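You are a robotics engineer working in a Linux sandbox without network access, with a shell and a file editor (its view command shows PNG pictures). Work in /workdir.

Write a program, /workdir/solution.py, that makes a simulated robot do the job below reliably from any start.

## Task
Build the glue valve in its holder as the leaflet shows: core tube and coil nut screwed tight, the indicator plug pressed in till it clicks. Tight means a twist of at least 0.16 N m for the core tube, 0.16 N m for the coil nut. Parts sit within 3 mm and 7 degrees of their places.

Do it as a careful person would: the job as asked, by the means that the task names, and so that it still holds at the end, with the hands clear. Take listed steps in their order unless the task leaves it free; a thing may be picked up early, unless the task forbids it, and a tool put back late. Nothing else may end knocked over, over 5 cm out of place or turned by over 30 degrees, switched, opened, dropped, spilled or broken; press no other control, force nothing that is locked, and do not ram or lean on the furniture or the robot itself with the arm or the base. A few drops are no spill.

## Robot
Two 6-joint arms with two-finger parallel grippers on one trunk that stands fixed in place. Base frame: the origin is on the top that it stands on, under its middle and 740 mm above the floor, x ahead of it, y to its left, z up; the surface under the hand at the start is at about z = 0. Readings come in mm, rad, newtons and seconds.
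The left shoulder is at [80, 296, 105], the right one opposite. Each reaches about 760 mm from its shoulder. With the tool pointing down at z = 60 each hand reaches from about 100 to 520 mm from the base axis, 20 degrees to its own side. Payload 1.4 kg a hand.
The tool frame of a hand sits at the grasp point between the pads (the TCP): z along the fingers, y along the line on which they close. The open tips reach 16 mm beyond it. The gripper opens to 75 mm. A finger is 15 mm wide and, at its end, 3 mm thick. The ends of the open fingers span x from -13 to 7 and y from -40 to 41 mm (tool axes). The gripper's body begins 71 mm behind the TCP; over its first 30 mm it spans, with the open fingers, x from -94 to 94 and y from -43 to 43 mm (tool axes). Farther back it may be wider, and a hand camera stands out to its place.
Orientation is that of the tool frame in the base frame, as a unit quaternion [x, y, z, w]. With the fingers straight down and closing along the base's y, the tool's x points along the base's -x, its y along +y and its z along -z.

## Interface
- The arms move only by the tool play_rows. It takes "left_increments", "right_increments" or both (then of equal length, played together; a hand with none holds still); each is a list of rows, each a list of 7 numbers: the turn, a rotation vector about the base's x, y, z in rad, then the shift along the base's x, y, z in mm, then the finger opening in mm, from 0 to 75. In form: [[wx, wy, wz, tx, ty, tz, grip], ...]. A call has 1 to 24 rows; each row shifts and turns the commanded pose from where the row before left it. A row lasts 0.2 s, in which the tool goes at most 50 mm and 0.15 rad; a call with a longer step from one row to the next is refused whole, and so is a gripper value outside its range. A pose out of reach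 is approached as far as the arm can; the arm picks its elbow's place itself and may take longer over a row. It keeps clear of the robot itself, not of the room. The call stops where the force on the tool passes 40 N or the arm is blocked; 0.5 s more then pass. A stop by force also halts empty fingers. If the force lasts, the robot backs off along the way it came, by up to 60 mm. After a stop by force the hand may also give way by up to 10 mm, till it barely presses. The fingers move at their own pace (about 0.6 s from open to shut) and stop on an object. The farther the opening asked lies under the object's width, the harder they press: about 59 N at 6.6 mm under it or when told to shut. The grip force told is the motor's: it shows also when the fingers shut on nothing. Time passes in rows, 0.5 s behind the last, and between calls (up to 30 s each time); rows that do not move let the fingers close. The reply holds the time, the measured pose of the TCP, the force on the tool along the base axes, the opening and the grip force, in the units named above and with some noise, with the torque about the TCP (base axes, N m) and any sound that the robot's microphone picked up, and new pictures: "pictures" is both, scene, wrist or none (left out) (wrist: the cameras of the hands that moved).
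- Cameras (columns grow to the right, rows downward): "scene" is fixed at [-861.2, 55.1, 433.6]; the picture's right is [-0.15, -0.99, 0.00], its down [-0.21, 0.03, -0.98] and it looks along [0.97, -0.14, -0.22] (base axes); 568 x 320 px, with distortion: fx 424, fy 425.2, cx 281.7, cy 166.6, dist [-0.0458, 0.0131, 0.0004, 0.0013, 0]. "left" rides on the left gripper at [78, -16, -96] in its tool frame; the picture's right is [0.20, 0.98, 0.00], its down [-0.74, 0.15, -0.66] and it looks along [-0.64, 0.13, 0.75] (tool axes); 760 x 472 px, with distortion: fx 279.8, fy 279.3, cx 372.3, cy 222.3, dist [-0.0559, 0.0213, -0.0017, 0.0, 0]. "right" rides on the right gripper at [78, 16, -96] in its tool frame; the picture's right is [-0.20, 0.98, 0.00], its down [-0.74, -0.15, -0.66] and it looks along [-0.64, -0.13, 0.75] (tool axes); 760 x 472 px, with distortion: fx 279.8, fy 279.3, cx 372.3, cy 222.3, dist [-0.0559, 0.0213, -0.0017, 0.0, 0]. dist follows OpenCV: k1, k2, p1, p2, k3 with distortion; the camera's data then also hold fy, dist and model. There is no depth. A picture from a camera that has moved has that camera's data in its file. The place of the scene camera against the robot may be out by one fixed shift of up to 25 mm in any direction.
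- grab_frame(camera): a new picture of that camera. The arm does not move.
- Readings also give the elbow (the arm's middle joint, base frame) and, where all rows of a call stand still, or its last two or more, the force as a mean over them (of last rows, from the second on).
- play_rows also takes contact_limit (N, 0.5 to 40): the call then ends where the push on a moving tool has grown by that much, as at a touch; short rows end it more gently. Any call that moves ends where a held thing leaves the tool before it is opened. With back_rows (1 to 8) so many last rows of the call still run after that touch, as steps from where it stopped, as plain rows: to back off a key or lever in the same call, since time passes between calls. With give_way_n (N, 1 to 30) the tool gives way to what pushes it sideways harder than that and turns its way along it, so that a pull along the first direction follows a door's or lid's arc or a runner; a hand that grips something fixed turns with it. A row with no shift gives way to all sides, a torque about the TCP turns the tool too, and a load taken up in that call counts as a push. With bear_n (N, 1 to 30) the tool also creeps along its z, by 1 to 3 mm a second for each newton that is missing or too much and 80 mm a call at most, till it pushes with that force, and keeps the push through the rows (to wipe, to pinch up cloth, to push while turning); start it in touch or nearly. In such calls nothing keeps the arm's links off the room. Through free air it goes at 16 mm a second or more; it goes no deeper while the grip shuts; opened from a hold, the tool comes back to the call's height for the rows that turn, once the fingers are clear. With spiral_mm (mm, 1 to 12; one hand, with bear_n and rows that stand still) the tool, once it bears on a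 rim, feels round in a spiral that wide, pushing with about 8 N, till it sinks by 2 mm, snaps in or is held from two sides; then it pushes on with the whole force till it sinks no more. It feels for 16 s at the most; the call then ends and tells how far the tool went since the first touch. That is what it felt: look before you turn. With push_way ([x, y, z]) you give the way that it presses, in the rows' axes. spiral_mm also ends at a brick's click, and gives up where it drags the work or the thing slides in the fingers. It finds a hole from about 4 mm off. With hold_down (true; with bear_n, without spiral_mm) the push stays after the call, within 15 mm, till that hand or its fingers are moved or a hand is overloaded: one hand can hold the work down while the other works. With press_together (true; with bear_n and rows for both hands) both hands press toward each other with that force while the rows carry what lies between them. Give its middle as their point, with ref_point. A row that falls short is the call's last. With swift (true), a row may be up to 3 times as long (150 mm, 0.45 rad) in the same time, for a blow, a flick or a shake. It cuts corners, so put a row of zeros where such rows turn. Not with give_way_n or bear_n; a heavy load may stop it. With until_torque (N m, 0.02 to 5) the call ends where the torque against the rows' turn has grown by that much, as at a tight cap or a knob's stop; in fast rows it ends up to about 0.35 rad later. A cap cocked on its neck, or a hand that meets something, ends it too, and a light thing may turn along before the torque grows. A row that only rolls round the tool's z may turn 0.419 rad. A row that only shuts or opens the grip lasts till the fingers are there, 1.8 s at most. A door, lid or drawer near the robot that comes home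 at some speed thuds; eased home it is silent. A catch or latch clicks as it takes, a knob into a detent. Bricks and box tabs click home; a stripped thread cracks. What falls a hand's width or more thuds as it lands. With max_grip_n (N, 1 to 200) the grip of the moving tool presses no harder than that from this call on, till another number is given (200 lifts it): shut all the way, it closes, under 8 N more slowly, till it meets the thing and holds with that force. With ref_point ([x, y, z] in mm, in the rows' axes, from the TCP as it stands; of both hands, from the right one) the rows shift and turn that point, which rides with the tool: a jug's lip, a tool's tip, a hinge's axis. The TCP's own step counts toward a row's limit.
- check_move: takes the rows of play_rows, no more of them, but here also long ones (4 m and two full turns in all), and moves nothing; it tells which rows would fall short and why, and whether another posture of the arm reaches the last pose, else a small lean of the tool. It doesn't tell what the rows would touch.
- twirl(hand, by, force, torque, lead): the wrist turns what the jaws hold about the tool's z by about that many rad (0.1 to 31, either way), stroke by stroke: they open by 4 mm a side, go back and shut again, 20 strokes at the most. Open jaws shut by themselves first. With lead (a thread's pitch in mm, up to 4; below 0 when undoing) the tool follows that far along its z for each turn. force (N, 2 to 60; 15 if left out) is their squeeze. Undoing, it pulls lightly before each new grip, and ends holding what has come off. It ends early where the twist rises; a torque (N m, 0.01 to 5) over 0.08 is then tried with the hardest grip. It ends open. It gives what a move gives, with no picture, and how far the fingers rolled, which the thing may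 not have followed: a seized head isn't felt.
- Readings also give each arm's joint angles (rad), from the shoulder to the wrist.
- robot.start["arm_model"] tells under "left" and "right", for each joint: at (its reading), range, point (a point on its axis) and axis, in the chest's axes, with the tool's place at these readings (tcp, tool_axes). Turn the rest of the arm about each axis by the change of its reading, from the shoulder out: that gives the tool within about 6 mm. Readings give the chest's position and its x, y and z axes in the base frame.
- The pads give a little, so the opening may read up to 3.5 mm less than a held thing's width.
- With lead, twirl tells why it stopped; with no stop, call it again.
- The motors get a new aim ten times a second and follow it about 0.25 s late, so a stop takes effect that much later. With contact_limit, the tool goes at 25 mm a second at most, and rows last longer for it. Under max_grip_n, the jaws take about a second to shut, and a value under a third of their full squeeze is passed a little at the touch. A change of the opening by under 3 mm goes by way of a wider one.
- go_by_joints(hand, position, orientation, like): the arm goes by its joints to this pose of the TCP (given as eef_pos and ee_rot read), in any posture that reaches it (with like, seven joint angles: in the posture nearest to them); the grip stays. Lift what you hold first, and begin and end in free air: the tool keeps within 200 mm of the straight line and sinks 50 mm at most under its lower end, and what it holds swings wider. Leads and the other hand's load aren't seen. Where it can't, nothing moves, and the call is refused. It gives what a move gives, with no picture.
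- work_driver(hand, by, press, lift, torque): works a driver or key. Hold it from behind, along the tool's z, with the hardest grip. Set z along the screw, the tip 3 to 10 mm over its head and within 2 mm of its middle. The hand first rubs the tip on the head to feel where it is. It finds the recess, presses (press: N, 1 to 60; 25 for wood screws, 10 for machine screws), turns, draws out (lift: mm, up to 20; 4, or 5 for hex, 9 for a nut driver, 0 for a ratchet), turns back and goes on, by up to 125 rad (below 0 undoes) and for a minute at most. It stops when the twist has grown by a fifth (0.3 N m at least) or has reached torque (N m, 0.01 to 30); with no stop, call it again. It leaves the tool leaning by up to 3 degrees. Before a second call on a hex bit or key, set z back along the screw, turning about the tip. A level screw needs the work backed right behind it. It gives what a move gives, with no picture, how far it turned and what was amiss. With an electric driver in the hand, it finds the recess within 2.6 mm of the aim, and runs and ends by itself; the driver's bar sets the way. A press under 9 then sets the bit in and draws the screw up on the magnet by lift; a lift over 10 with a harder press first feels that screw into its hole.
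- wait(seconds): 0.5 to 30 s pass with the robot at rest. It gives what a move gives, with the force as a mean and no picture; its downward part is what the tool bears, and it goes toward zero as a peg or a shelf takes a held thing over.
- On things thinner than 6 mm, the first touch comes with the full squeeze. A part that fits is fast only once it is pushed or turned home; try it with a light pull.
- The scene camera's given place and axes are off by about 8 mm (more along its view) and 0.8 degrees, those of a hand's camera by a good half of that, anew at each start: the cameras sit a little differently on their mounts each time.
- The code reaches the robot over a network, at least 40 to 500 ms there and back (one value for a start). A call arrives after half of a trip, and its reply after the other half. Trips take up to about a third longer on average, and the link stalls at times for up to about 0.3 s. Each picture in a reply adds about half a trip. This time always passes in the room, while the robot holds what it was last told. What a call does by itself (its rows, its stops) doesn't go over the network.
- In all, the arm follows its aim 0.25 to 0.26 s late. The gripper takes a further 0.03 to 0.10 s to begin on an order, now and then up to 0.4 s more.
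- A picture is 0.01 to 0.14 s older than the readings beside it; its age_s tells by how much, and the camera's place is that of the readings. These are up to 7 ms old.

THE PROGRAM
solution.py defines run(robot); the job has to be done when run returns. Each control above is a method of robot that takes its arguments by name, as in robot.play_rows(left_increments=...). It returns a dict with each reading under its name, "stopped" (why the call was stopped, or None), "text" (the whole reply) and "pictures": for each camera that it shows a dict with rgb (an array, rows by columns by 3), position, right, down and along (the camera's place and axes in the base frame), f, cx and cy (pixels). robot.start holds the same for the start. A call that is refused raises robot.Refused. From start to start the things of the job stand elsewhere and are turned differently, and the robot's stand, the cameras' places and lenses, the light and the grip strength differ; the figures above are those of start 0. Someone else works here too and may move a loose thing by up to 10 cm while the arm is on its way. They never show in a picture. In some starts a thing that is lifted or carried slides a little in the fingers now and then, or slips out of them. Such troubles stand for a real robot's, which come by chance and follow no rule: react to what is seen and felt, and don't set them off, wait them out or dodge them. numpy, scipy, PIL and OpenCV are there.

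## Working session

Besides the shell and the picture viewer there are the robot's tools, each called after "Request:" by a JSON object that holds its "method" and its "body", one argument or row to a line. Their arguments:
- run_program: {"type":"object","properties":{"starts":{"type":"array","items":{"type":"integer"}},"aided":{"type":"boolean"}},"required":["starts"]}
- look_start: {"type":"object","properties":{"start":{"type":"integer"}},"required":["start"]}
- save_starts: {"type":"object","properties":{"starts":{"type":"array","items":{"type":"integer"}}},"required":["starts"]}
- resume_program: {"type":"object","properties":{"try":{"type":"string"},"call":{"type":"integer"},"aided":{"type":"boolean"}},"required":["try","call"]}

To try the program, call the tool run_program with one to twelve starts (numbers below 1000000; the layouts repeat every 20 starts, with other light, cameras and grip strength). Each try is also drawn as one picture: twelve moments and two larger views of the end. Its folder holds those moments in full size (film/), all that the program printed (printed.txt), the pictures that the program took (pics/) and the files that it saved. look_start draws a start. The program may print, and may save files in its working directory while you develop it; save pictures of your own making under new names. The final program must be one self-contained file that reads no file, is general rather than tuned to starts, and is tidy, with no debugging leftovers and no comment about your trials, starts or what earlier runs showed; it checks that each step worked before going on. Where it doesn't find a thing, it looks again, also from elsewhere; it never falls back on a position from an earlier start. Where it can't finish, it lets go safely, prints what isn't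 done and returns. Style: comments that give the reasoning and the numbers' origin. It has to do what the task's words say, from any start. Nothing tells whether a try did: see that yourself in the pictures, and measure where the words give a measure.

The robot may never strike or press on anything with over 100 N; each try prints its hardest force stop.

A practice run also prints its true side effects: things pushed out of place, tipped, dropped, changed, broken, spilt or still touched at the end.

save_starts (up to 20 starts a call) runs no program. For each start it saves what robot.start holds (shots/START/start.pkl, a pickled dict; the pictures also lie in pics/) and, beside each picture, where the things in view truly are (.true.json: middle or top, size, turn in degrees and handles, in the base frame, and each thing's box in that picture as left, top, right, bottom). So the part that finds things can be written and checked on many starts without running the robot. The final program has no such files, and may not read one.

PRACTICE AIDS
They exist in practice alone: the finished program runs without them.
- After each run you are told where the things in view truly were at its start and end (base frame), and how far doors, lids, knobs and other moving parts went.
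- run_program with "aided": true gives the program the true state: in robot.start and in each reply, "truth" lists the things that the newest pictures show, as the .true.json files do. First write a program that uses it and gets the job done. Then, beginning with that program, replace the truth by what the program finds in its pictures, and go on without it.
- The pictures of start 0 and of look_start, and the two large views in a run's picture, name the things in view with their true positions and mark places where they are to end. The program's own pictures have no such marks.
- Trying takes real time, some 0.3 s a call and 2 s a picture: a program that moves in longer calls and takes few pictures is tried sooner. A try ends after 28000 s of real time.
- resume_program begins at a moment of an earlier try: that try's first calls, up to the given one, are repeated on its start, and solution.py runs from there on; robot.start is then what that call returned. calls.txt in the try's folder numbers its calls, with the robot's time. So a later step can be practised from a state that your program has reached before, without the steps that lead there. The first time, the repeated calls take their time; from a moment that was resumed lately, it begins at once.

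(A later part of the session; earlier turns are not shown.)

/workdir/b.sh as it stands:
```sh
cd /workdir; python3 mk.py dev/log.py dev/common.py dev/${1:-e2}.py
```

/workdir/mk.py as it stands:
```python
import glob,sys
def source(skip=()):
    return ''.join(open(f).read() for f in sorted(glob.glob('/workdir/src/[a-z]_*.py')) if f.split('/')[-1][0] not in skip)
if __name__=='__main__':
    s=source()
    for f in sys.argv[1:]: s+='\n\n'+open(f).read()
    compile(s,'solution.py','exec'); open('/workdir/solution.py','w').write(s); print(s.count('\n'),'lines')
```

```bash
cd /workdir; cat src/b_solids.py src/c_models.py src/d_view.py
```

```text
# ---------------------------------------------------------------- solids
# A model is a list of solids. Each solid tells the edges that an eye sees of it,
# where rays hit it, and how far points are from it.

class Lathe:
    """A turned solid: (radius, height) points, up the outside and then inward. The rings at `mute` don't show."""

    def __init__(self, paint, profile, T=np.eye(4), mute=()):
        self.paint, self.profile, self.T, self.back = paint, np.array(profile, float), T, inv(T)
        self.rings = [p for i, p in enumerate(self.profile) if p[0] > .5 and i not in mute]
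        (r0, z0), (r1, z1) = self.profile[:-1].T, self.profile[1:].T
        self.bands = np.array([r0, z0, r1, z1])
        self.walls = self.bands[:, z1 > z0] if (z1 > z0).any() else self.bands
        angles = np.radians(range(0, 360, 30))
        self.corners = apply(T, [(r * np.cos(a), r * np.sin(a), z) for r, z in profile for a in angles])

    def edges(self, eye, gap):
        eye = apply(self.back, eye)
        points, ways = [np.zeros((0, 3))], [np.zeros((0, 3))]
        for r, z in self.rings:
            a = np.linspace(0, 2 * np.pi, max(8, int(2 * np.pi * r / gap)), endpoint=False)
            points.append(np.c_[r * np.cos(a), r * np.sin(a), z + 0 * a])
            ways.append(np.c_[-np.sin(a), np.cos(a), 0 * a])
        for r0, z0, r1, z1 in self.walls.T:
            if z1 - z0 < .9:
                continue
            # A cone's outline lies where its tangent plane passes through the eye.
            c = (r0 + (r1 - r0) * (eye[2] - z0) / (z1 - z0)) / max(norm(eye[:2]), 1e-6)
            for a in np.arctan2(eye[1], eye[0]) + np.arccos(c) * np.array([1, -1]) if abs(c) < 1 else ():
                out = np.array([np.cos(a), np.sin(a), 0])
                add_line(points, ways, r0 * out + z0 * Z, r1 * out + z1 * Z, gap)
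        return apply(self.T, np.vstack(points)), np.vstack(ways) @ self.T[:3, :3].T

    def hit(self, eye, rays):
        e, d = apply(self.back, eye), rays @ self.T[:3, :3]
        r0, z0, r1, z1 = self.bands[:, :, None]
        rise = np.where(z1 == z0, 1e-3, z1 - z0)
        slope = (r1 - r0) / rise
        u, w = r0 + slope * (e[2] - z0), slope * d[:, 2]
        a, b, c = d[:, 0] ** 2 + d[:, 1] ** 2 - w * w, d[:, :2] @ e[:2] - u * w, e[:2] @ e[:2] - u * u
        with np.errstate(all='ignore'):
            t = (np.sqrt(b * b - a * c) * [[[1]], [[-1]]] - b) / a
            share = (e[2] + t * d[:, 2] - z0) / rise
            return np.where((share >= 0) & (share <= 1) & (t > 0), t, np.inf).min((0, 1))

    def distance(self, points):
        p = apply(self.back, points)
        r0, z0, r1, z1 = self.walls[:, :, None]
        aside, along = norm(p[:, :2]) - np.maximum(r0, r1), np.maximum(z0 - p[:, 2], p[:, 2] - z1)
        outside = np.hypot(np.maximum(aside, 0), np.maximum(along, 0))
        return (outside + np.minimum(np.maximum(aside, along), 0)).min(0)


class Hull:
    """A convex solid. `lines` is 'all', 'outline' or None: the edges that show."""

    def __init__(self, paint, corners, lines='all'):
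        self.paint, self.corners, self.lines = paint, np.array(corners, float), lines
        hull = ConvexHull(self.corners)
        self.faces = hull.equations
        self.creases = sorted(
            (*sorted(np.delete(corner_ids, k)), f, g)
            for f, (corner_ids, beside) in enumerate(zip(hull.simplices, hull.neighbors))
            for k, g in enumerate(beside) if g > f and self.faces[f, :3] @ self.faces[g, :3] < .9999)

    def edges(self, eye, gap):
        points, ways = [np.zeros((0, 3))], [np.zeros((0, 3))]
        front = self.faces @ np.r_[eye, 1] > 0
        for i, j, f, g in self.creases if self.lines else ():
            if front[f] != front[g] or front[f] and self.lines == 'all':
                add_line(points, ways, self.corners[i], self.corners[j], gap)
        return np.vstack(points), np.vstack(ways)

    def hit(self, eye, rays):
        rate = rays @ self.faces[:, :3].T
        t = -(self.faces @ np.r_[eye, 1]) / np.where(rate == 0, 1e-12, rate)
        enter, leave = np.where(rate < 0, t, -np.inf).max(1), np.where(rate >= 0, t, np.inf).min(1)
        return np.where((enter < leave) & (enter > 0), enter, np.inf)

    def distance(self, points):
        return (points @ self.faces[:, :3].T + self.faces[:, 3]).max(1)


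def add_line(points, ways, a, b, gap):
    n = int(norm(b - a) / gap + .5)
    points.append(a + np.outer((np.arange(n) + .5) / max(n, 1), b - a))
    ways.append(np.tile(unit(b - a), (n, 1)))


def box(paint, x, y, z, lines='all'):
    return Hull(paint, list(itertools.product(x, y, z)), lines)


def corners_of(model):
    return np.vstack([solid.corners for solid in model])


def cast(placed, eye, rays):
    """How far each ray gets among (model, pose) pairs, and the paint that it meets (0: none)."""
    reach, paint = np.full(len(rays), np.inf), np.zeros(len(rays), np.uint8)
    for model, T in placed:
        e, d = apply(inv(T), eye), rays @ T[:3, :3]
        corners = corners_of(model)
        middle = (corners.min(0) + corners.max(0)) / 2 - e
        near = np.flatnonzero(middle @ middle - (d @ middle) ** 2 < norm(corners - e - middle).max() ** 2)
        for solid in model if len(near) else ():
            far = solid.hit(e, d[near])
            first = far < reach[near]
            reach[near[first]], paint[near[first]] = far[first], solid.paint
    return reach, paint


def first_hit(placed, eye, rays):
    return cast(placed, eye, rays)[0]


# ---------------------------------------------------------------- the things' shapes
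# Measured in close pictures. A part's origin is the middle of its lower end, z is its axis as
# it sits in the valve, and x points to the red inlet or the socket.

WOOD, BLUE, BRASS, GREY, BLACK, RED, HIDDEN = range(7)      # the paints that are told apart
MIRROR = 7                          # polished walls, which show the wood or the ceiling


def holder_model():
    """A bolted plate with a block on it. The block has a square pocket, and a notch toward x."""
    plate, floor, top = 6.7, 24.5, 35.8             # heights
    block, pocket, notch = 27, 18.9, 8.9            # half widths
    model = [box(RED, (-62, 62), (-44, 44), (0, plate)),
             box(GREY, (-block, block), (-block, block), (plate, floor)),
             box(GREY, (-block, -pocket), (-block, block), (floor, top)),
             box(GREY, (-28, 28), (-39, -33.5), (plate, plate + .1), None),       # the lettering
             Lathe(BLACK, [(6, floor + .1), (0, floor + .1)])]                    # the hole for the nozzle
    for s in (1, -1):
        model += [box(GREY, (-pocket, block), (s * pocket, s * block), (floor, top)),
                  box(GREY, (pocket, block), (s * notch, s * pocket), (floor, top))]
        for x in (52.2, -52.2):
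            T = pose((x, s * 34.1, plate))
            model += [Lathe(GREY, [(7.1, 0), (7.1, 1.75), (0, 1.75)], T, mute=(0,)),
                      Lathe(GREY, [(4.7, 1.75), (4.7, 5.75), (0, 5.75)], T, mute=(0, 1))]
    return model


PAD = np.array([2.3, 0, 10])        # the middle of a pad's end, in the tool frame


@functools.lru_cache(100)
def hand_model(opening):
    """The fingers, their rail and the motor, in the tool frame."""
    model = [box(BLACK, (-72, -10), (-64, 64), (-84, -60), None),
             box(BLACK, (-78, -8), (-43, 43), (-130, -84), None)]
    for s in (1, -1):
        tip = [(7.2, 3.2, 16.2), (7.2, -.2, 16.2), (-2.7, -.5, 13.8), (-2.7, 2.6, 13.8)]
        knee = [(7.4, 6.2, -8), (7.4, 0, -8), (-21.6, -.3, -8), (-21.6, 3, -8)]
        root = [(7.4, 26, -58), (7.4, 3.5, -58), (-62, 1.4, -58), (-62, 10, -58)]
        model += [Hull(BLACK, (np.array(ends + knee) + Y * opening / 2) * [1, s, 1], 'outline')
                  for ends in (tip, root)]
    return model


def along_x(height):
    return pose((0, 0, height)) @ turn(Y, 90)


def band(paint, radius, low, high):
    """A stripe round a turned part."""
    return Lathe(paint, [(radius + .05, low), (radius + .05, high)])


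MODELS = {
    'holder': holder_model(),
    'body': [box(BLUE, (-18, 18), (-18, 18), (0, 26)),
             Lathe(GREY, [(9.85, 26), (9.85, 35.7), (6.75, 35.7), (6.75, 26)], mute=(3,)),
             Lathe(BRASS, [(6.2, 18), (6.2, 28.8), (0, 28.8)], along_x(11)),
             Lathe(RED, [(4.5, 28.8), (4.5, 33), (0, 33)], along_x(11))],
    'nozzle': [Lathe(BRASS, [(0, 0), (.85, 0), (3.6, 8.3), (3.6, 20.5), (6.45, 20.8), (6.45, 34), (3.85, 34),
                             (0, 26)], mute=(2, 3))],
    'needle': [Lathe(GREY, [(0, 0), (.6, 0), (1.1, 2), (1.1, 14.3), (6.3, 14.8), (6.3, 40), (2.9, 40), (2.9, 48),
                            (0, 48)], mute=(2, 3)),
               band(BLACK, 6.3, 30.1, 32.8)],
    'spring': [Lathe(GREY, [(6, 0), (6, 18), (4.4, 18), (4.4, 0)], mute=(0, 3))],
    'tube': [Lathe(MIRROR, [(0, 0), (15, 0), (15, 13)]),
             Lathe(GREY, [(15, 13), (14.5, 13.9), (9, 13.9)], mute=(0, 1)),
             Lathe(MIRROR, [(9, 13.9), (9, 48.7)], mute=(0,)),
             Lathe(GREY, [(9, 48.7), (7.9, 50.2), (4, 50.2), (4, 63.1), (2.9, 65), (0, 65)], mute=(0,))],
    'coil': [Lathe(BLACK, [(0, 0), (17.9, 0), (17.9, 35.8), (9.5, 35.8), (9.5, 0)], mute=(4,)),
             band(BRASS, 17.9, 27.6, 33.1), band(WOOD, 17.9, 2, 8.6),
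             box(BLACK, (14, 44.8), (-10.9, 10.9), (6.3, 26)),
             box(BLACK, (24.8, 40.8), (-5.5, 5.5), (25, 26.05))],
    'nut': [Lathe(BRASS, [(0, 0), (10, 0), (10, 5.3), (13.1, 5.6), (13.1, 15), (12.3, 16), (4.6, 16), (4.6, 0)],
                  mute=(1, 2, 7))],
    'plug': [box(GREY, (-10.8, 10.8), (-8.9, 8.9), (9, 32.8)),
             Lathe(BRASS, [(3.2, 32.8), (3.2, 35), (0, 35)], mute=(1,)),
             box(BLACK, (-7.5, 7.5), (-5, 5), (0, 9))],
    'rack': [box(BLACK, (-90, 90), (-26, 26), (0, 30))],
    'leaflet': [Hull(HIDDEN, [(x, y, z) for x in (-216, 216) for y, z in ((-98, 0), (40, 275), (96, 0))]),
                box(HIDDEN, (-2000, 2000), (100, 300), (0, 2000))],         # the wall behind it
}
# The mast and the arms' feet, as thick as the robot's own guard takes them (asked with check_move).
MOUNTS = [Lathe(HIDDEN, [(62, 0), (62, 130), (34, 150), (34, 900)]),
          *(Lathe(HIDDEN, [(76, 0), (76, 105), (0, 105)], pose((60, y, 0))) for y in (-300, 300)),
          *(box(HIDDEN, (22, 102), (y - 97, y + 97), (0, 8)) for y in (-300, 300))], np.eye(4)
PARTS = ('body', 'nozzle', 'needle', 'spring', 'tube', 'coil', 'nut', 'plug')     # the leaflet's order
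ROUND = ('nozzle', 'needle', 'spring', 'tube', 'nut')
LOOSE = ('rack', 'plug', 'spring', 'body', 'coil', 'nut', 'nozzle', 'tube', 'needle')   # the easily mistaken last


# ---------------------------------------------------------------- pictures

class View:
    """A picture without lens distortion, and the pose T of its camera."""

    def __init__(self, picture, T):
        self.T = T
        self.K = np.array([[picture['f'], 0, picture['cx']],
                           [0, picture.get('fy', picture['f']), picture['cy']], [0, 0, 1]])
        self.size = np.array(picture['rgb'].shape[1::-1])
        maps = cv2.initUndistortRectifyMap(self.K, np.array(picture.get('dist', np.zeros(5)), float), None,
                                           self.K, tuple(map(int, self.size)), cv2.CV_32FC1)
        self.rgb = cv2.remap(picture['rgb'], *maps, cv2.INTER_CUBIC, borderMode=cv2.BORDER_REPLICATE)
        lab = cv2.cvtColor(self.rgb.astype(np.float32) / 255, cv2.COLOR_RGB2Lab)
        self.lab = cv2.GaussianBlur(lab, (0, 0), .6)
        # Edge directions as doubled angles, so that both sides of a line agree; a step
        # of 3 Lab units a pixel, a little above the grain, counts half.
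        gx, gy = (cv2.Sobel(self.lab, cv2.CV_32F, *d) / 8 for d in ((1, 0), (0, 1)))
        xx, xy, yy = (gx * gx).sum(2), (gx * gy).sum(2), (gy * gy).sum(2)
        self.grain = cv2.GaussianBlur(np.dstack([xx - yy, 2 * xy]) / (xx + yy + 9)[..., None], (0, 0), 1)

    @property
    def eye(self):
        return self.T[:3, 3]

    def pixels(self, points):
        c = (points - self.eye) @ self.T[:3, :3]
        return c[..., :2] / np.maximum(c[..., 2:], 1) * self.K.diagonal()[:2] + self.K[:2, 2]

    def rays(self, uv):
        flat = (np.asarray(uv, float) - self.K[:2, 2]) / self.K.diagonal()[:2]
        return unit(np.concatenate([flat, np.ones_like(flat[..., :1])], -1)) @ self.T[:3, :3].T

    def coarse_cast(self, placed):
        """The paints of (model, pose) pairs as a picture, cast for every third pixel."""
        uv = np.mgrid[1:self.size[0] + 2:3, 1:self.size[1] + 2:3].T
        paint = cast(placed, self.eye, self.rays(uv).reshape(-1, 3))[1].reshape(uv.shape[:2])
        return paint.repeat(3, 0).repeat(3, 1)[:self.size[1], :self.size[0]]

    def at_height(self, uv, z):
        d = self.rays(uv)
        return self.eye + d * (z - self.eye[2]) / np.minimum(d[..., 2:], -1e-3)

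    def shows(self, points, hiding=()):
        uv = self.pixels(points)
        ok = ((uv > 3) & (uv < self.size - 4)).all(1)
        sight = points[ok] - self.eye
        ok[ok] = first_hit(hiding, self.eye, unit(sight)) > norm(sight) - .4
        return ok

    def outline(self, model, T, hiding=(), spacing=3.):
        """Visible edge points of a model, their pixels, and the normals of the edges there."""
        gap = spacing * norm(self.eye - T[:3, 3]) / self.K[0, 0]
        points, ways = map(np.vstack, zip(*(solid.edges(apply(inv(T), self.eye), gap) for solid in model)))
        points, ways = apply(T, points), ways @ T[:3, :3].T
        ok = self.shows(points, [(model, T), *hiding])
        uv = self.pixels(points[ok])
        along = unit(self.pixels(points[ok] + .1 * ways[ok]) - uv)
        return points[ok], uv, along[:, ::-1] * [-1, 1]

    def nearest_edges(self, uv, normals, reach):
        """Offset (pixels) and weight (0 to 1) of the best edge along each normal."""
        steps = np.arange(-reach - 1, reach + 1.01, .5)
        at = uv[:, None] + steps[:, None] * normals[:, None]
        along = normals[:, None, ::-1] * [1, -1]
        colour = sum(sample(self.lab, at + k * along) for k in (-1, 0, 1)) / 3
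        slope = norm(colour[:, 2:] - colour[:, :-2])
        before, here, after = slope[:, :-2], slope[:, 1:-1], slope[:, 2:]
        peak = (here >= before) & (here > after)
        offset = steps[2:-2] + .25 * (before - after) / np.minimum(before - 2 * here + after, -1e-6)
        merit = np.where(peak, here / (here + 4) * np.exp(-.5 * (offset / (.6 * reach)) ** 2), 0)
        best = np.arange(len(uv)), merit.argmax(1)
        return offset[best] * peak[best], peak[best] * here[best] ** 2 / (here[best] ** 2 + 9)

    def sensitivity(self, points, normals, origin):
        """Pixels along the normals for each change of a pose at `origin`."""
        c = (points - self.eye) @ self.T[:3, :3]
        m = normals * self.K.diagonal()[:2]
        g = np.c_[m, -(m * c[:, :2]).sum(1) / c[:, 2]] / c[:, 2:] @ self.T[:3, :3].T
        return np.c_[g, np.cross(points - origin, g)]

    def slide(self, model, T, cov, hiding):
        """Shift a model, as far as `cov` (3 x 3) allows, till it lies on edges. Gives a score and the pose."""
        points, uv, n = self.outline(model, T, hiding, 4.)
        if len(uv) < 8:
            return -1, T
        middle = points.mean(0)
        A = self.sensitivity(np.array([middle, middle]), np.eye(2), middle)[:, :3]
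        S = A @ cov @ A.T + .3 * np.eye(2)
        shifts = np.mgrid[-45:46, -45:46].reshape(2, -1).T
        doubt = (shifts @ inv(S) * shifts).sum(1)
        shifts, doubt = shifts[doubt < 11], doubt[doubt < 11]
        grain = sample(self.grain, uv + shifts[:, None])
        score = (grain[..., 0] * (n[:, 0] ** 2 - n[:, 1] ** 2) + grain[..., 1] * 2 * n.prod(1)).mean(1) - doubt / 200
        return score.max(), pose(cov @ A.T @ inv(S) @ shifts[score.argmax()]) @ T

    def search(self, model, T, cov, hiding):
        """The same for each step of the turn that is least known; a step moves the model's ends by 3 pixels."""
        corners = corners_of(model)
        middle = carry(T[:3, :3] @ corners.mean(0))[:3]
        across = np.eye(3) - np.outer(T[:3, 2], T[:3, 2]) * all(isinstance(solid, Lathe) for solid in model)
        variances, axes = np.linalg.eigh(across @ cov[3:, 3:] @ across)
        sd = np.sqrt(variances[-1]) + 1e-9
        step = 3 * norm(T[:3, 3] - self.eye) / self.K[0, 0] / (np.ptp(corners, axis=0).max() / 2) / sd
        steps = step * np.arange(-int(2.5 / step), int(2.5 / step) + 1)
        way = cov[:, 3:] @ axes[:, -1] / sd * (len(steps) > 1)
        left = middle @ (cov - np.outer(way, way)) @ middle.T
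        tried = [(*self.slide(model, nudge(T, k * way), left, hiding), k) for k in steps]
        return max(tried, key=lambda one: one[0] - one[2] ** 2 / 200)[1]


def sample(image, uv):
    uv = uv.astype(np.float32)
    return cv2.remap(image, uv[..., 0], uv[..., 1], cv2.INTER_LINEAR, borderMode=cv2.BORDER_REPLICATE)


def label_at(labels, uv):
    uv = uv.clip(-9, 9999).astype(np.float32)
    return cv2.remap(labels, uv[..., 0], uv[..., 1], cv2.INTER_NEAREST, borderValue=HIDDEN)


class Fit:
    """A model laid on the edges of a picture, near a pose that is known to `cov`.

    quality is the share of its edges that were found. info and pull are the picture's own
    part of the normal equations for the change from the expected pose.
    """

    def __init__(self, view, model, expected, cov, hiding):
        self.T = view.search(model, expected, cov, hiding)
        self.quality, self.count, self.surprise = 0, 0, 0
        prior = inv(cov + spread(.01, .01))
        for reach in 5, 3.5, 2.5, 1.5, 1.5:         # pixels
            points, uv, normals = view.outline(model, self.T, hiding)
            if len(uv) < 8:
                self.quality = 0
                return
            offset, weight = view.nearest_edges(uv, normals, reach)
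            A = view.sensitivity(points, normals, self.T[:3, 3])
            so_far, step = change_to(self.T, expected), np.zeros(6)
            for _ in range(5):
                miss = offset - A @ step
                weighted = A.T * weight / (1 + (miss / (.35 * reach)) ** 2) ** 2
                self.info = weighted @ A
                step = np.linalg.solve(self.info + prior, weighted @ offset - prior @ so_far)
            self.T = nudge(self.T, step)
        change = change_to(self.T, expected)
        self.pull = (self.info + prior) @ change
        self.surprise = np.sqrt(change @ prior @ change)
        self.quality, self.count = np.mean(weight * np.exp(-.5 * (miss / .6) ** 2)), len(uv)
```

```bash
cd /workdir; cat src/e_links.py src/f_belief.py src/h_find.py
```

```text
# ---------------------------------------------------------------- kinematics

JOINTS = [0, 1, 3, 4, 5, 6]                 # of the seven readings, the third is no joint


class Links:
    """An arm as drawn: a swivel, three parallel hinges, a wrist swing and a roll.

    Its tool stands at Rz(q0) Ry(q1 + q2 + q3) Rx(q4) Rz(q5), and the last two axes meet, so
    both ways of the kinematics have a closed form. The methods take stacks of postures.
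    """

    def __init__(self, model, chest):
        point, axis = np.array(model['point'])[JOINTS] + chest, np.array(model['axis'])[JOINTS]
        self.sense = np.where([1, 0, 0, 0, 1, 1], np.sign(axis[0, 2]), 1)   # one arm counts mirrored
        self.range = np.sort(self.posture(np.transpose(model['range'])), axis=0).T
        wrist = point[4] + axis[4] * (axis[4] @ (point[5] - point[4]))
        chain = np.array([*point[:4], wrist, np.array(model['tcp']) + chest])
        self.base = chain[0]
        frames = self.frames(self.posture(model['at']))[[0, 1, 2, 3, 5]]
        self.links = np.einsum('kji,kj->ki', frames, np.diff(chain, axis=0)) * [1, 0, 1]

    def posture(self, readings):
        return (np.array(readings)[..., JOINTS] - [0, 0, 0, 0, np.pi / 2, 0]) * self.sense

    @staticmethod
    def frames(q):
        turns = rot(q[..., None] * [Z, Y, Y, Y, X, Z])
        return np.stack(list(itertools.accumulate(np.moveaxis(turns, -3, 0), np.matmul)), -3)

    def chain(self, q):
        """Tool pose; points on the six axes; the six axes."""
        R = self.frames(q)
        steps = (R[..., [0, 1, 2, 3, 5], :, :] @ self.links[..., None])[..., 0]
        points = self.base + np.cumsum(np.insert(steps, 0, 0, axis=-2), -2)
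        axes = (R @ np.array([Z, Y, Y, Y, X, Z])[..., None])[..., 0]
        return pose(points[..., 5, :], R[..., 5, :, :]), points[..., [0, 1, 2, 3, 4, 4], :], axes

    def tool(self, q):
        return self.chain(q)[0]

    def jacobian(self, q):
        T, points, axes = self.chain(q)
        return np.vstack([np.cross(axes, T[:3, 3] - points).T, axes.T])

    def angles(self, T):
        """Joint angles (elbow up) for tool poses; NaN where the arm is too short."""
        wrist = T[..., :3, 3] - T[..., :3, :3] @ self.links[4] - self.base
        swivel = np.arctan2(wrist[..., 1], wrist[..., 0])
        M = rot(-swivel[..., None] * Z) @ T[..., :3, :3]
        pitch = np.arctan2(M[..., 0, 2], M[..., 2, 2]) % (2 * np.pi)
        # In the arm's plane, as complex numbers z + i x, a hinge multiplies by exp(i q).
        post, upper, fore, palm = self.links[:4, 2] + 1j * self.links[:4, 0]
        span = wrist[..., 2] + 1j * norm(wrist[..., :2]) - post - palm * np.exp(1j * pitch)
        with np.errstate(invalid='ignore'):
            bend = np.arccos((abs(span) ** 2 - abs(upper) ** 2 - abs(fore) ** 2) / (2 * abs(upper * fore)))
        elbow = bend - np.angle(fore / upper)
        shoulder = np.angle(span * np.conj(upper + fore * np.exp(1j * elbow)))
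        return np.stack([swivel, shoulder, elbow, pitch - shoulder - elbow,
                         -np.arcsin(M[..., 1, 2].clip(-1, 1)), np.arctan2(M[..., 1, 0], M[..., 1, 1])], -1)

    def slack(self, q):
        """Degrees to the nearest joint limit; negative where q is no solution."""
        room = np.minimum(q - self.range[:, 0], self.range[:, 1] - q).min(-1)
        return np.nan_to_num(room / DEG, nan=-90)

    def weight(self, q):
        """Torque of the arm's weight on each joint (N m), from rough masses of the links."""
        T, points, axes = self.chain(q)
        hand = T[..., :3, 3] + T[..., :3, :3] @ [-30, 0, -85]
        middles = np.stack([*np.moveaxis(points[..., 1:5, :] + points[..., 2:, :], -2, 0) / 2, hand], -2)
        beyond = np.triu(np.ones((6, 6)))[:, 1:] * [1.3, 1., .45, .4, .75]
        lever = beyond @ middles - beyond.sum(1)[:, None] * points
        return (np.cross(lever, -9.81e-3 * Z) * axes).sum(-1)


# ---------------------------------------------------------------- what is known, and how well

class Belief:
    """One Kalman filter over the arms' errors, the cameras' mounts and the poses of all things.

    A frame is a pair: a pose, and its Jacobian by the filter's state.
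    """

    def __init__(self, sizes):
        ends = np.cumsum(list(sizes.values()))
        self.rows = {key: slice(end - n, end) for (key, n), end in zip(sizes.items(), ends)}
        self.value = {}
        self.P = np.zeros((ends[-1], ends[-1]))

    def put(self, key, value, cov, tie=None):
        """Set a block anew; `tie` tells how it depends on the present state."""
        rows = self.rows[key]
        tie = np.zeros((len(cov), len(self.P))) if tie is None else tie
        cross = tie @ self.P
        self.P[rows], self.P[:, rows] = cross, cross.T
        self.P[rows, rows] = cross @ tie.T + cov
        self.value[key] = value

    def loosen(self, key, cov):
        self.P[self.rows[key], self.rows[key]] += cov

    def fade(self, key, keep, cov):
        rows = self.rows[key]
        self.put(key, keep * self.value[key], cov, keep * np.eye(len(self.P))[rows])

    def ground(self):
        return np.eye(4), np.zeros((6, len(self.P)))

    def frame(self, key, parent):
        (T, G), local = parent, self.value[key]
        G = carry(T[:3, :3] @ local[:3, 3]) @ G
        G[:, self.rows[key]] += twice(T)
        return T @ local, G

    def cov(self, G):
        return G @ self.P @ G.T

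    def learn(self, G, info, pull):
        """Take in a measurement of G x, given by its normal equations."""
        gain = self.P @ G.T @ inv(np.eye(len(G)) + info @ self.cov(G))
        step = gain @ pull
        self.P -= gain @ info @ G @ self.P
        self.P = (self.P + self.P.T) / 2
        for key, old in self.value.items():
            change = step[self.rows[key]]
            self.value[key] = nudge(old, change) if old.ndim == 2 else old + change


def against(frame, other):
    """Jacobian of one frame as it appears to another (in the base's axes)."""
    return frame[1] - carry(frame[0][:3, 3] - other[0][:3, 3]) @ other[1]


# The links stand off the motors' readings by fixed offsets, by bending under their weight
# (degrees per N m), by play (degrees, behind the last movement) and by a rest that changes
# with the posture. Means and spreads were measured by looking at the holder from many sides.
ERRORS = np.r_[np.zeros(6), 0, .05, .15, .3, .7, 0, -.1, -.04, -.01, -.04, -.08, -.08] * DEG
ERRORS_SD = np.r_[np.full(6, 1.5), 0, .05, .08, .3, .4, 0, .04, .03, .03, .04, .04, .04] * DEG
REST_SD = np.array([.06, .06, .08, .15, .15, .15]) * DEG


class Arm:
    """An arm as it truly stands."""

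    def __init__(self, name, start, belief):
        self.name, self.belief = name, belief
        self.links = Links(start['arm_model'][name], np.array(start['chest position']))
        self.q = self.links.posture(start[name + '_joint angles'])
        self.play = np.zeros(6)
        self.read(start)
        picture = start['pictures'][name]
        axes = np.array([picture['right'], picture['down'], picture['along']]).T
        given = pose(picture['position'], rot(rotvec(axes)))
        belief.put((name, 'errors'), ERRORS, np.diag(ERRORS_SD ** 2))
        belief.put((name, 'rest'), np.zeros(6), np.diag(REST_SD ** 2))
        belief.put((name, 'foot'), pose(self.links.base), spread(.5, .1))
        belief.put((name, 'flange'), np.eye(4), spread(.7, .3))
        belief.put((name, 'camera'), inv(self.links.tool(self.q)) @ given, spread(5, .5))

    @staticmethod
    def blocks(name):
        return {(name, key): 18 if key == 'errors' else 6 for key in ('errors', 'rest', 'foot', 'flange', 'camera')}

    def read(self, reply):
        """Joint angles are told to 0.03 degrees, the tool's place to 0.1 mm: use both."""
        q = self.links.posture(reply[self.name + '_joint angles'])
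        J = self.links.jacobian(q)[:3]
        miss = reply[self.name + '_eef_pos'] - self.links.tool(q)[:3, 3]
        q += J.T @ np.linalg.solve(J @ J.T + (.1 / .03 / DEG) ** 2 * np.eye(3), miss)
        moved, self.q = q - self.q, q
        self.play = np.clip(self.play + moved / (.1 * DEG), -1, 1)
        self.opening = reply[self.name + '_opening']
        if (self.name, 'rest') in self.belief.value:
            keep = np.exp(-norm(moved) / .6)
            jitter = np.minimum(.015 * DEG + .1 * abs(moved), .04 * DEG)
            self.belief.fade((self.name, 'rest'), keep, np.diag((1 - keep ** 2) * REST_SD ** 2 + jitter ** 2))

    def causes(self, q, play):
        """What each of the 18 error numbers is multiplied by, as three rows of six."""
        return np.stack(np.broadcast_arrays(1., self.links.weight(q), play), -2)

    def error(self, q, play):
        errors, rest = (self.belief.value[self.name, key] for key in ('errors', 'rest'))
        return (self.causes(q, play) * errors.reshape(3, 6)).sum(-2) + rest

    def tool_frame(self, q=None, play=None):
        q, play = (self.q, self.play) if q is None else (q, play)
        true = q + self.error(q, play)
        foot, G = self.belief.frame((self.name, 'foot'), self.belief.ground())
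        T = foot @ pose(-self.links.base) @ self.links.tool(true)
        G, J = carry(T[:3, 3] - foot[:3, 3]) @ G, self.links.jacobian(true)
        G[:, self.belief.rows[self.name, 'errors']] = np.tile(J, 3) * self.causes(q, play).ravel()
        G[:, self.belief.rows[self.name, 'rest']] = J
        return self.belief.frame((self.name, 'flange'), (T, G))

    def camera_frame(self, *stance):
        return self.belief.frame((self.name, 'camera'), self.tool_frame(*stance))

    @property
    def T(self):
        return self.tool_frame()[0]

    def tool(self, q):
        """True tool poses at these readings."""
        foot, flange = (self.belief.value[self.name, key] for key in ('foot', 'flange'))
        return foot @ pose(-self.links.base) @ self.links.tool(q + self.error(q, self.play)) @ flange

    def angles(self, T):
        """The readings at which the tool truly has these poses."""
        foot, flange = (self.belief.value[self.name, key] for key in ('foot', 'flange'))
        q = true = self.links.angles(pose(self.links.base) @ inv(foot) @ T @ inv(flange))
        for _ in range(2):
            q = true - self.error(q, self.play)
        return q


# ---------------------------------------------------------------- finding things

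MAIN_PAINT = {'holder': RED, 'rack': BLACK, 'coil': BLACK, 'body': BLUE, 'nozzle': BRASS, 'nut': BRASS,
              'needle': GREY, 'spring': GREY, 'tube': GREY, 'plug': GREY}
IN_RACK = {'spring': 24, 'plug': 21}        # the height of the part's foot in one of the rack's four holes

# What a pixel (column: the paint seen) says for a thing that has a paint there (row). Steel
# mirrors the wood. The first row is for a margin round the thing, where it should have ended.
#                wood blue brass grey black red hidden
GAIN = {WOOD: [0, -1, -1, -1, -1, -1, -.1],
        BLUE: [-1, 1, -.5, .2, .3, -.5, 0],
        BRASS: [-.7, -.5, 1, -.3, 0, -.2, 0],
        GREY: [-.25, -.5, -.5, 1, 0, -.5, 0],
        BLACK: [-1, -.3, .2, .2, 1, -.3, 0],
        RED: [-.7, -.5, 0, 0, .2, 1, 0],
        MIRROR: [0, -.5, 0, .7, 0, -.5, 0]}


def blobs(mask):
    """Middle and size (pixels) of each connected patch of a mask."""
    mask = cv2.morphologyEx(mask.astype(np.uint8), cv2.MORPH_OPEN, np.ones((2, 2)))
    stats, middles = cv2.connectedComponentsWithStats(cv2.morphologyEx(mask, cv2.MORPH_CLOSE, np.ones((5, 5))))[2:]
    return zip(middles[1:], stats[1:, cv2.CC_STAT_AREA])


def middle_of(name):
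    """The middle of a thing's box, and the radius of the ball round it."""
    corners = corners_of(MODELS[name])
    return (corners.min(0) + corners.max(0)) / 2, norm(np.ptp(corners, axis=0)) / 2


def resting(name, R, spot=(0, 0)):
    """The pose in which a thing, turned by R, touches the bench with its middle over a spot."""
    return pose(np.r_[spot - apply(R, middle_of(name)[0])[:2], -apply(R, corners_of(MODELS[name]))[:, 2].min()]) @ R


def ways_to_rest(name):
    """How a thing can be turned when it rests on the bench: upright first, then lying with its x up."""
    upright, lying, over = turn(Y, (0, -90, 180))
    return {'holder': [upright], 'rack': [upright], 'needle': [lying],
            'tube': [upright, turn(Y, -99.5)],                  # on its collar's rim and its shoulder
            'coil': [upright, lying, over, *turn(Y, 9) @ turn(X, (-90, 90))]       # rolled onto its socket
            }.get(name, [upright, lying, over] + [*turn(X, (-90, 90))] * (name not in ROUND))


@functools.lru_cache
def stances(name, lean=0):
    """The same as poses, at turns 20 degrees apart; with `lean`, the lying ones with an end propped up."""
    return [resting(name, spin @ turn(Y, lean) @ R) for R in ways_to_rest(name) if not lean or abs(R[2, 2]) < .5
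            for spin in turn(Z, [0] if name in ROUND and abs(R[2, 2]) > .9 else range(0, 360, 20))]


Sighting = collections.namedtuple('Sighting', 'merit T shot views usual')     # views: in how many its edges fit


class Finder:
    """Looks for one thing in some pictures: first by its paints, then by its edges."""

    def __init__(self, world, name, shots, near, within):
        self.world, self.name, self.shots, self.near, self.within = world, name, shots, near, within
        self.middle, self.radius = middle_of(name)
        self.paints = {shot: world.unexplained(shot, name) for shot in shots}

    def match(self, shot, T, reach):
        """How well the thing's paints agree with a picture (up to 1), and its pose, best shifted by
        up to `reach` sixteenths of its radius."""
        middle = apply(T, self.middle)
        step = self.radius * shot.K[0, 0] / max((middle - shot.eye) @ shot.T[:3, 2], 50) / 16
        grid = lambda n: shot.pixels(middle) + step * np.mgrid[-n:n + 1, -n:n + 1].T
        drawn = cast([(MODELS[self.name], T)], shot.eye, shot.rays(grid(19)).reshape(-1, 3))[1].reshape(39, 39)
        seen = label_at(self.paints[shot], grid(19 + reach))
        margin = cv2.dilate(drawn, np.ones((7, 7))).astype(bool) & ~cv2.dilate(drawn, np.ones((3, 3))).astype(bool)

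        def mean(paint, mask):
            gain, shown = (cv2.matchTemplate(np.float32(values), np.float32(mask), cv2.TM_CCORR)
                           for values in (np.take(GAIN[paint], seen), seen != HIDDEN))
            return gain / np.maximum(shown, .6 * mask.sum() + .1)

        weights = np.sqrt(np.bincount(drawn[drawn > 0]))        # small patches, like the red inlet, tell the turn
        scores = sum(mean(paint, drawn == paint) * w / weights.sum() for paint, w in enumerate(weights) if w)
        scores += mean(WOOD, margin)
        best = np.unravel_index(scores.argmax(), scores.shape)
        return scores[best], pose(shot.at_height(grid(reach)[best], middle[2]) - middle) @ T

    def guesses(self, shot):
        """For each patch of the thing's main paint and of about its size, the stances that match best."""
        leaflet = [(MODELS[name], self.world.at(name)) for name in self.world.carrier if name == 'leaflet']
        for centre, pixels in blobs(self.paints[shot] == MAIN_PAINT[self.name]):
            spot = shot.at_height(centre, 15)
            sight = spot - shot.eye
            size = np.sqrt(pixels) * (sight @ shot.T[:3, 2]) / shot.K[0, 0] / self.radius
            within = min(400 + 4 * self.radius, first_hit(leaflet, shot.eye, unit(sight)[None])[0])
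            if norm(sight) < within and .25 < size < 2.2 and pixels > 20 and norm(spot[:2] - self.near) < self.within:
                for floor, lean in self.supports(spot):
                    matches = []
                    for T in stances(self.name, lean):
                        if self.name != 'holder' or T[:3, 1] @ spot > 0:        # its lettering faces the worker
                            middle = apply(T, self.middle)
                            shift = shot.at_height(centre, middle[2] + floor) - middle
                            matches.append(self.match(shot, pose(shift) @ T, 8))
                    yield from sorted(matches, key=lambda match: -match[0] * self.usual(match[1]))[:3]

    def supports(self, spot):
        """Heights and leans at a spot: on the holder's plate a part is 8 mm higher; across its edge it leans."""
        yield 0, 0
        if self.name in PARTS:
            outside = (abs(apply(inv(self.world.at('holder')), spot)[:2]) - (62, 44)).max()
            if outside < 0:
                yield 8, 0
            if abs(outside) < 25 and self.name in ROUND:
                yield from ((0, 17), (0, -17))

    def seats(self):
        """Sightings of the spring or the plug in the rack's holes.

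        The white leaflet may be right behind them, so clear edges are enough; those of an empty
        hole fit to 0.37 in the mean.
        """
        for x in (-66, -22, 22, 66) if self.name in IN_RACK and 'rack' in self.world.carrier else ():
            T = self.world.at('rack') @ pose((x, 0, IN_RACK[self.name]))
            points = apply(T, part_points(self.name)[:, :3])
            size = {shot: shot.shows(points, self.world.hiding(shot, but=[self.name])).mean()
                    / norm(shot.eye - T[:3, 3]) for shot in self.shots}
            largest = sorted(size, key=size.get, reverse=True)[:3]
            shots = [shot for shot in largest if size[shot] >= size[largest[0]] / 2]
            edges, poses = map(np.array, zip(*(self.check(shot, T) for shot in shots)))
            if edges.mean() > .45 or edges.max() > .36 and self.scores(T).max() > .15:
                yield Sighting(edges.mean(), poses[edges.argmax()], shots[edges.argmax()], (edges > .36).sum(), True)

    def spots(self):
        """The likeliest poses on the bench, each with the picture that gave it."""
        guesses = [(score, T, shot) for shot in self.shots for score, T in self.guesses(shot) if score > .1]
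        things, distinct = self.world.placed(but=[self.name, 'holder']), []
        for _, T, shot in sorted(guesses, key=lambda guess: -guess[0]):
            if len(distinct) < 20 and not any(self.alike(T, other) for other, _ in distinct):
                if gap_to(things, moved_balls(T, part_points(self.name))[None])[0] > -7:
                    distinct.append((T, shot))
        for T, shot in sorted(distinct, key=lambda guess: -self.scores(guess[0]).sum() * self.usual(guess[0]))[:6]:
            middle = pose(apply(T, self.middle))
            turned = [self.match(shot, middle @ spin @ inv(middle) @ T, 3) for spin in turn(Z, range(-15, 16, 5))]
            yield max(turned, key=lambda match: match[0])[1], shot

    def scores(self, T):
        """The paints' agreement in each picture; those from afar count less."""
        return np.array([self.match(shot, T, 5)[0] * min(1, 350 / norm(shot.eye - T[:3, 3])) ** 2
                         for shot in self.shots])

    def alike(self, T, other):
        turned = angle_between(T[:3, 2], other[:3, 2]) if self.name in ROUND else norm(rotvec(T @ inv(other))) / DEG
        return turned < 25 and norm(apply(T, self.middle) - apply(other, self.middle)) < min(self.radius / 2, 15)

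    def usual(self, T):
        """Of stances that look much alike, the one in which such a thing is laid out is the likelier."""
        as_laid_out = abs(T[2, 2] - ways_to_rest(self.name)[0][2, 2]) < .1 and T[2, 3] > IN_RACK.get(self.name, 0) - 5
        return 1.25 if as_laid_out else 1

    def check(self, shot, T):
        """Lay the model on the picture's edges. Gives their quality and the pose, at the same height."""
        cov = self.world.belief.cov(against((T, 0), shot.frame)) + self.world.looseness(self.name, T)
        fit = Fit(shot, MODELS[self.name], T, cov, self.world.hiding(shot, but=[self.name]))
        was, found = apply(T, self.middle), apply(fit.T, self.middle)
        spin = turn(Z, rotvec(fit.T @ inv(T))[2] / DEG)
        level = pose(shot.at_height(shot.pixels(found), was[2])) @ spin @ pose(-was) @ T
        return fit.quality * min(1, fit.count / 30), level

    def on_bench(self):
        """Sightings on the bench. The edges of other things fit to 0.35 at most."""
        for T, shot in self.spots():
            quality, T = self.check(shot, T)
            paint = self.scores(T)
            others = [self.shots[k] for k in np.argsort(-paint)[:3] if paint[k] > .1 and self.shots[k] is not shot]
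            edges = np.array([quality] + [self.check(other, T)[0] for other in others[:2]])
            if edges.max() > .36 and paint.max() > .15:
                merit = edges.mean() * paint.clip(-.1).sum() * self.usual(T)
                yield Sighting(merit, T, shot, (edges > .36).sum(), self.usual(T) > 1)

    def best(self):
        found = self.shots and (list(self.seats()) or list(self.on_bench()))
        return max(found, key=lambda sighting: sighting.merit, default=None)

    def accept(self, sighting):
        """Take a sighting into the filter, and refine it in all the pictures, the best first."""
        T, first, world = sighting.T, sighting.shot, self.world
        aside = np.sqrt(world.belief.cov(against((T, 0), first.frame)).diagonal()[:2].max())
        world.set_down(self.name, T, world.looseness(self.name, T) + spread((aside, aside, 0), 0))
        rank = lambda shot: (shot is not first, shot.arm is not first.arm, norm(shot.eye - T[:3, 3]))
        world.review(sorted(self.shots, key=rank), [self.name])


def find_leaflet(world):
    """It stands behind the holder, facing the same way: a footprint with wood before and beside it."""
    cell, best = 5, []
    spots = np.mgrid[-450:451:cell, 0:451:cell].T
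    shape = np.ones((22, 96), np.float32)           # 110 x 480 mm
    shape[6:, 6:-6] = -.5
    for yaw in range(-12, 13, 2):
        T = world.at('holder') @ turn(Z, yaw)
        wood = world.wood_at(apply(T, np.insert(spots, 2, 0, -1))[..., :2]).astype(np.float32)
        _, score, _, (u, v) = cv2.minMaxLoc(cv2.matchTemplate(wood, shape, cv2.TM_CCORR))
        best.append((score / abs(shape).sum(), T @ pose((*spots[v, u] + [47.5 * cell, 5.5 * cell + 96], 0))))
    return max(best, key=lambda found: found[0])[1]
```

```bash
cd /workdir; cp -r src v/src_047; ./b.sh
```

```text
2428 lines
```

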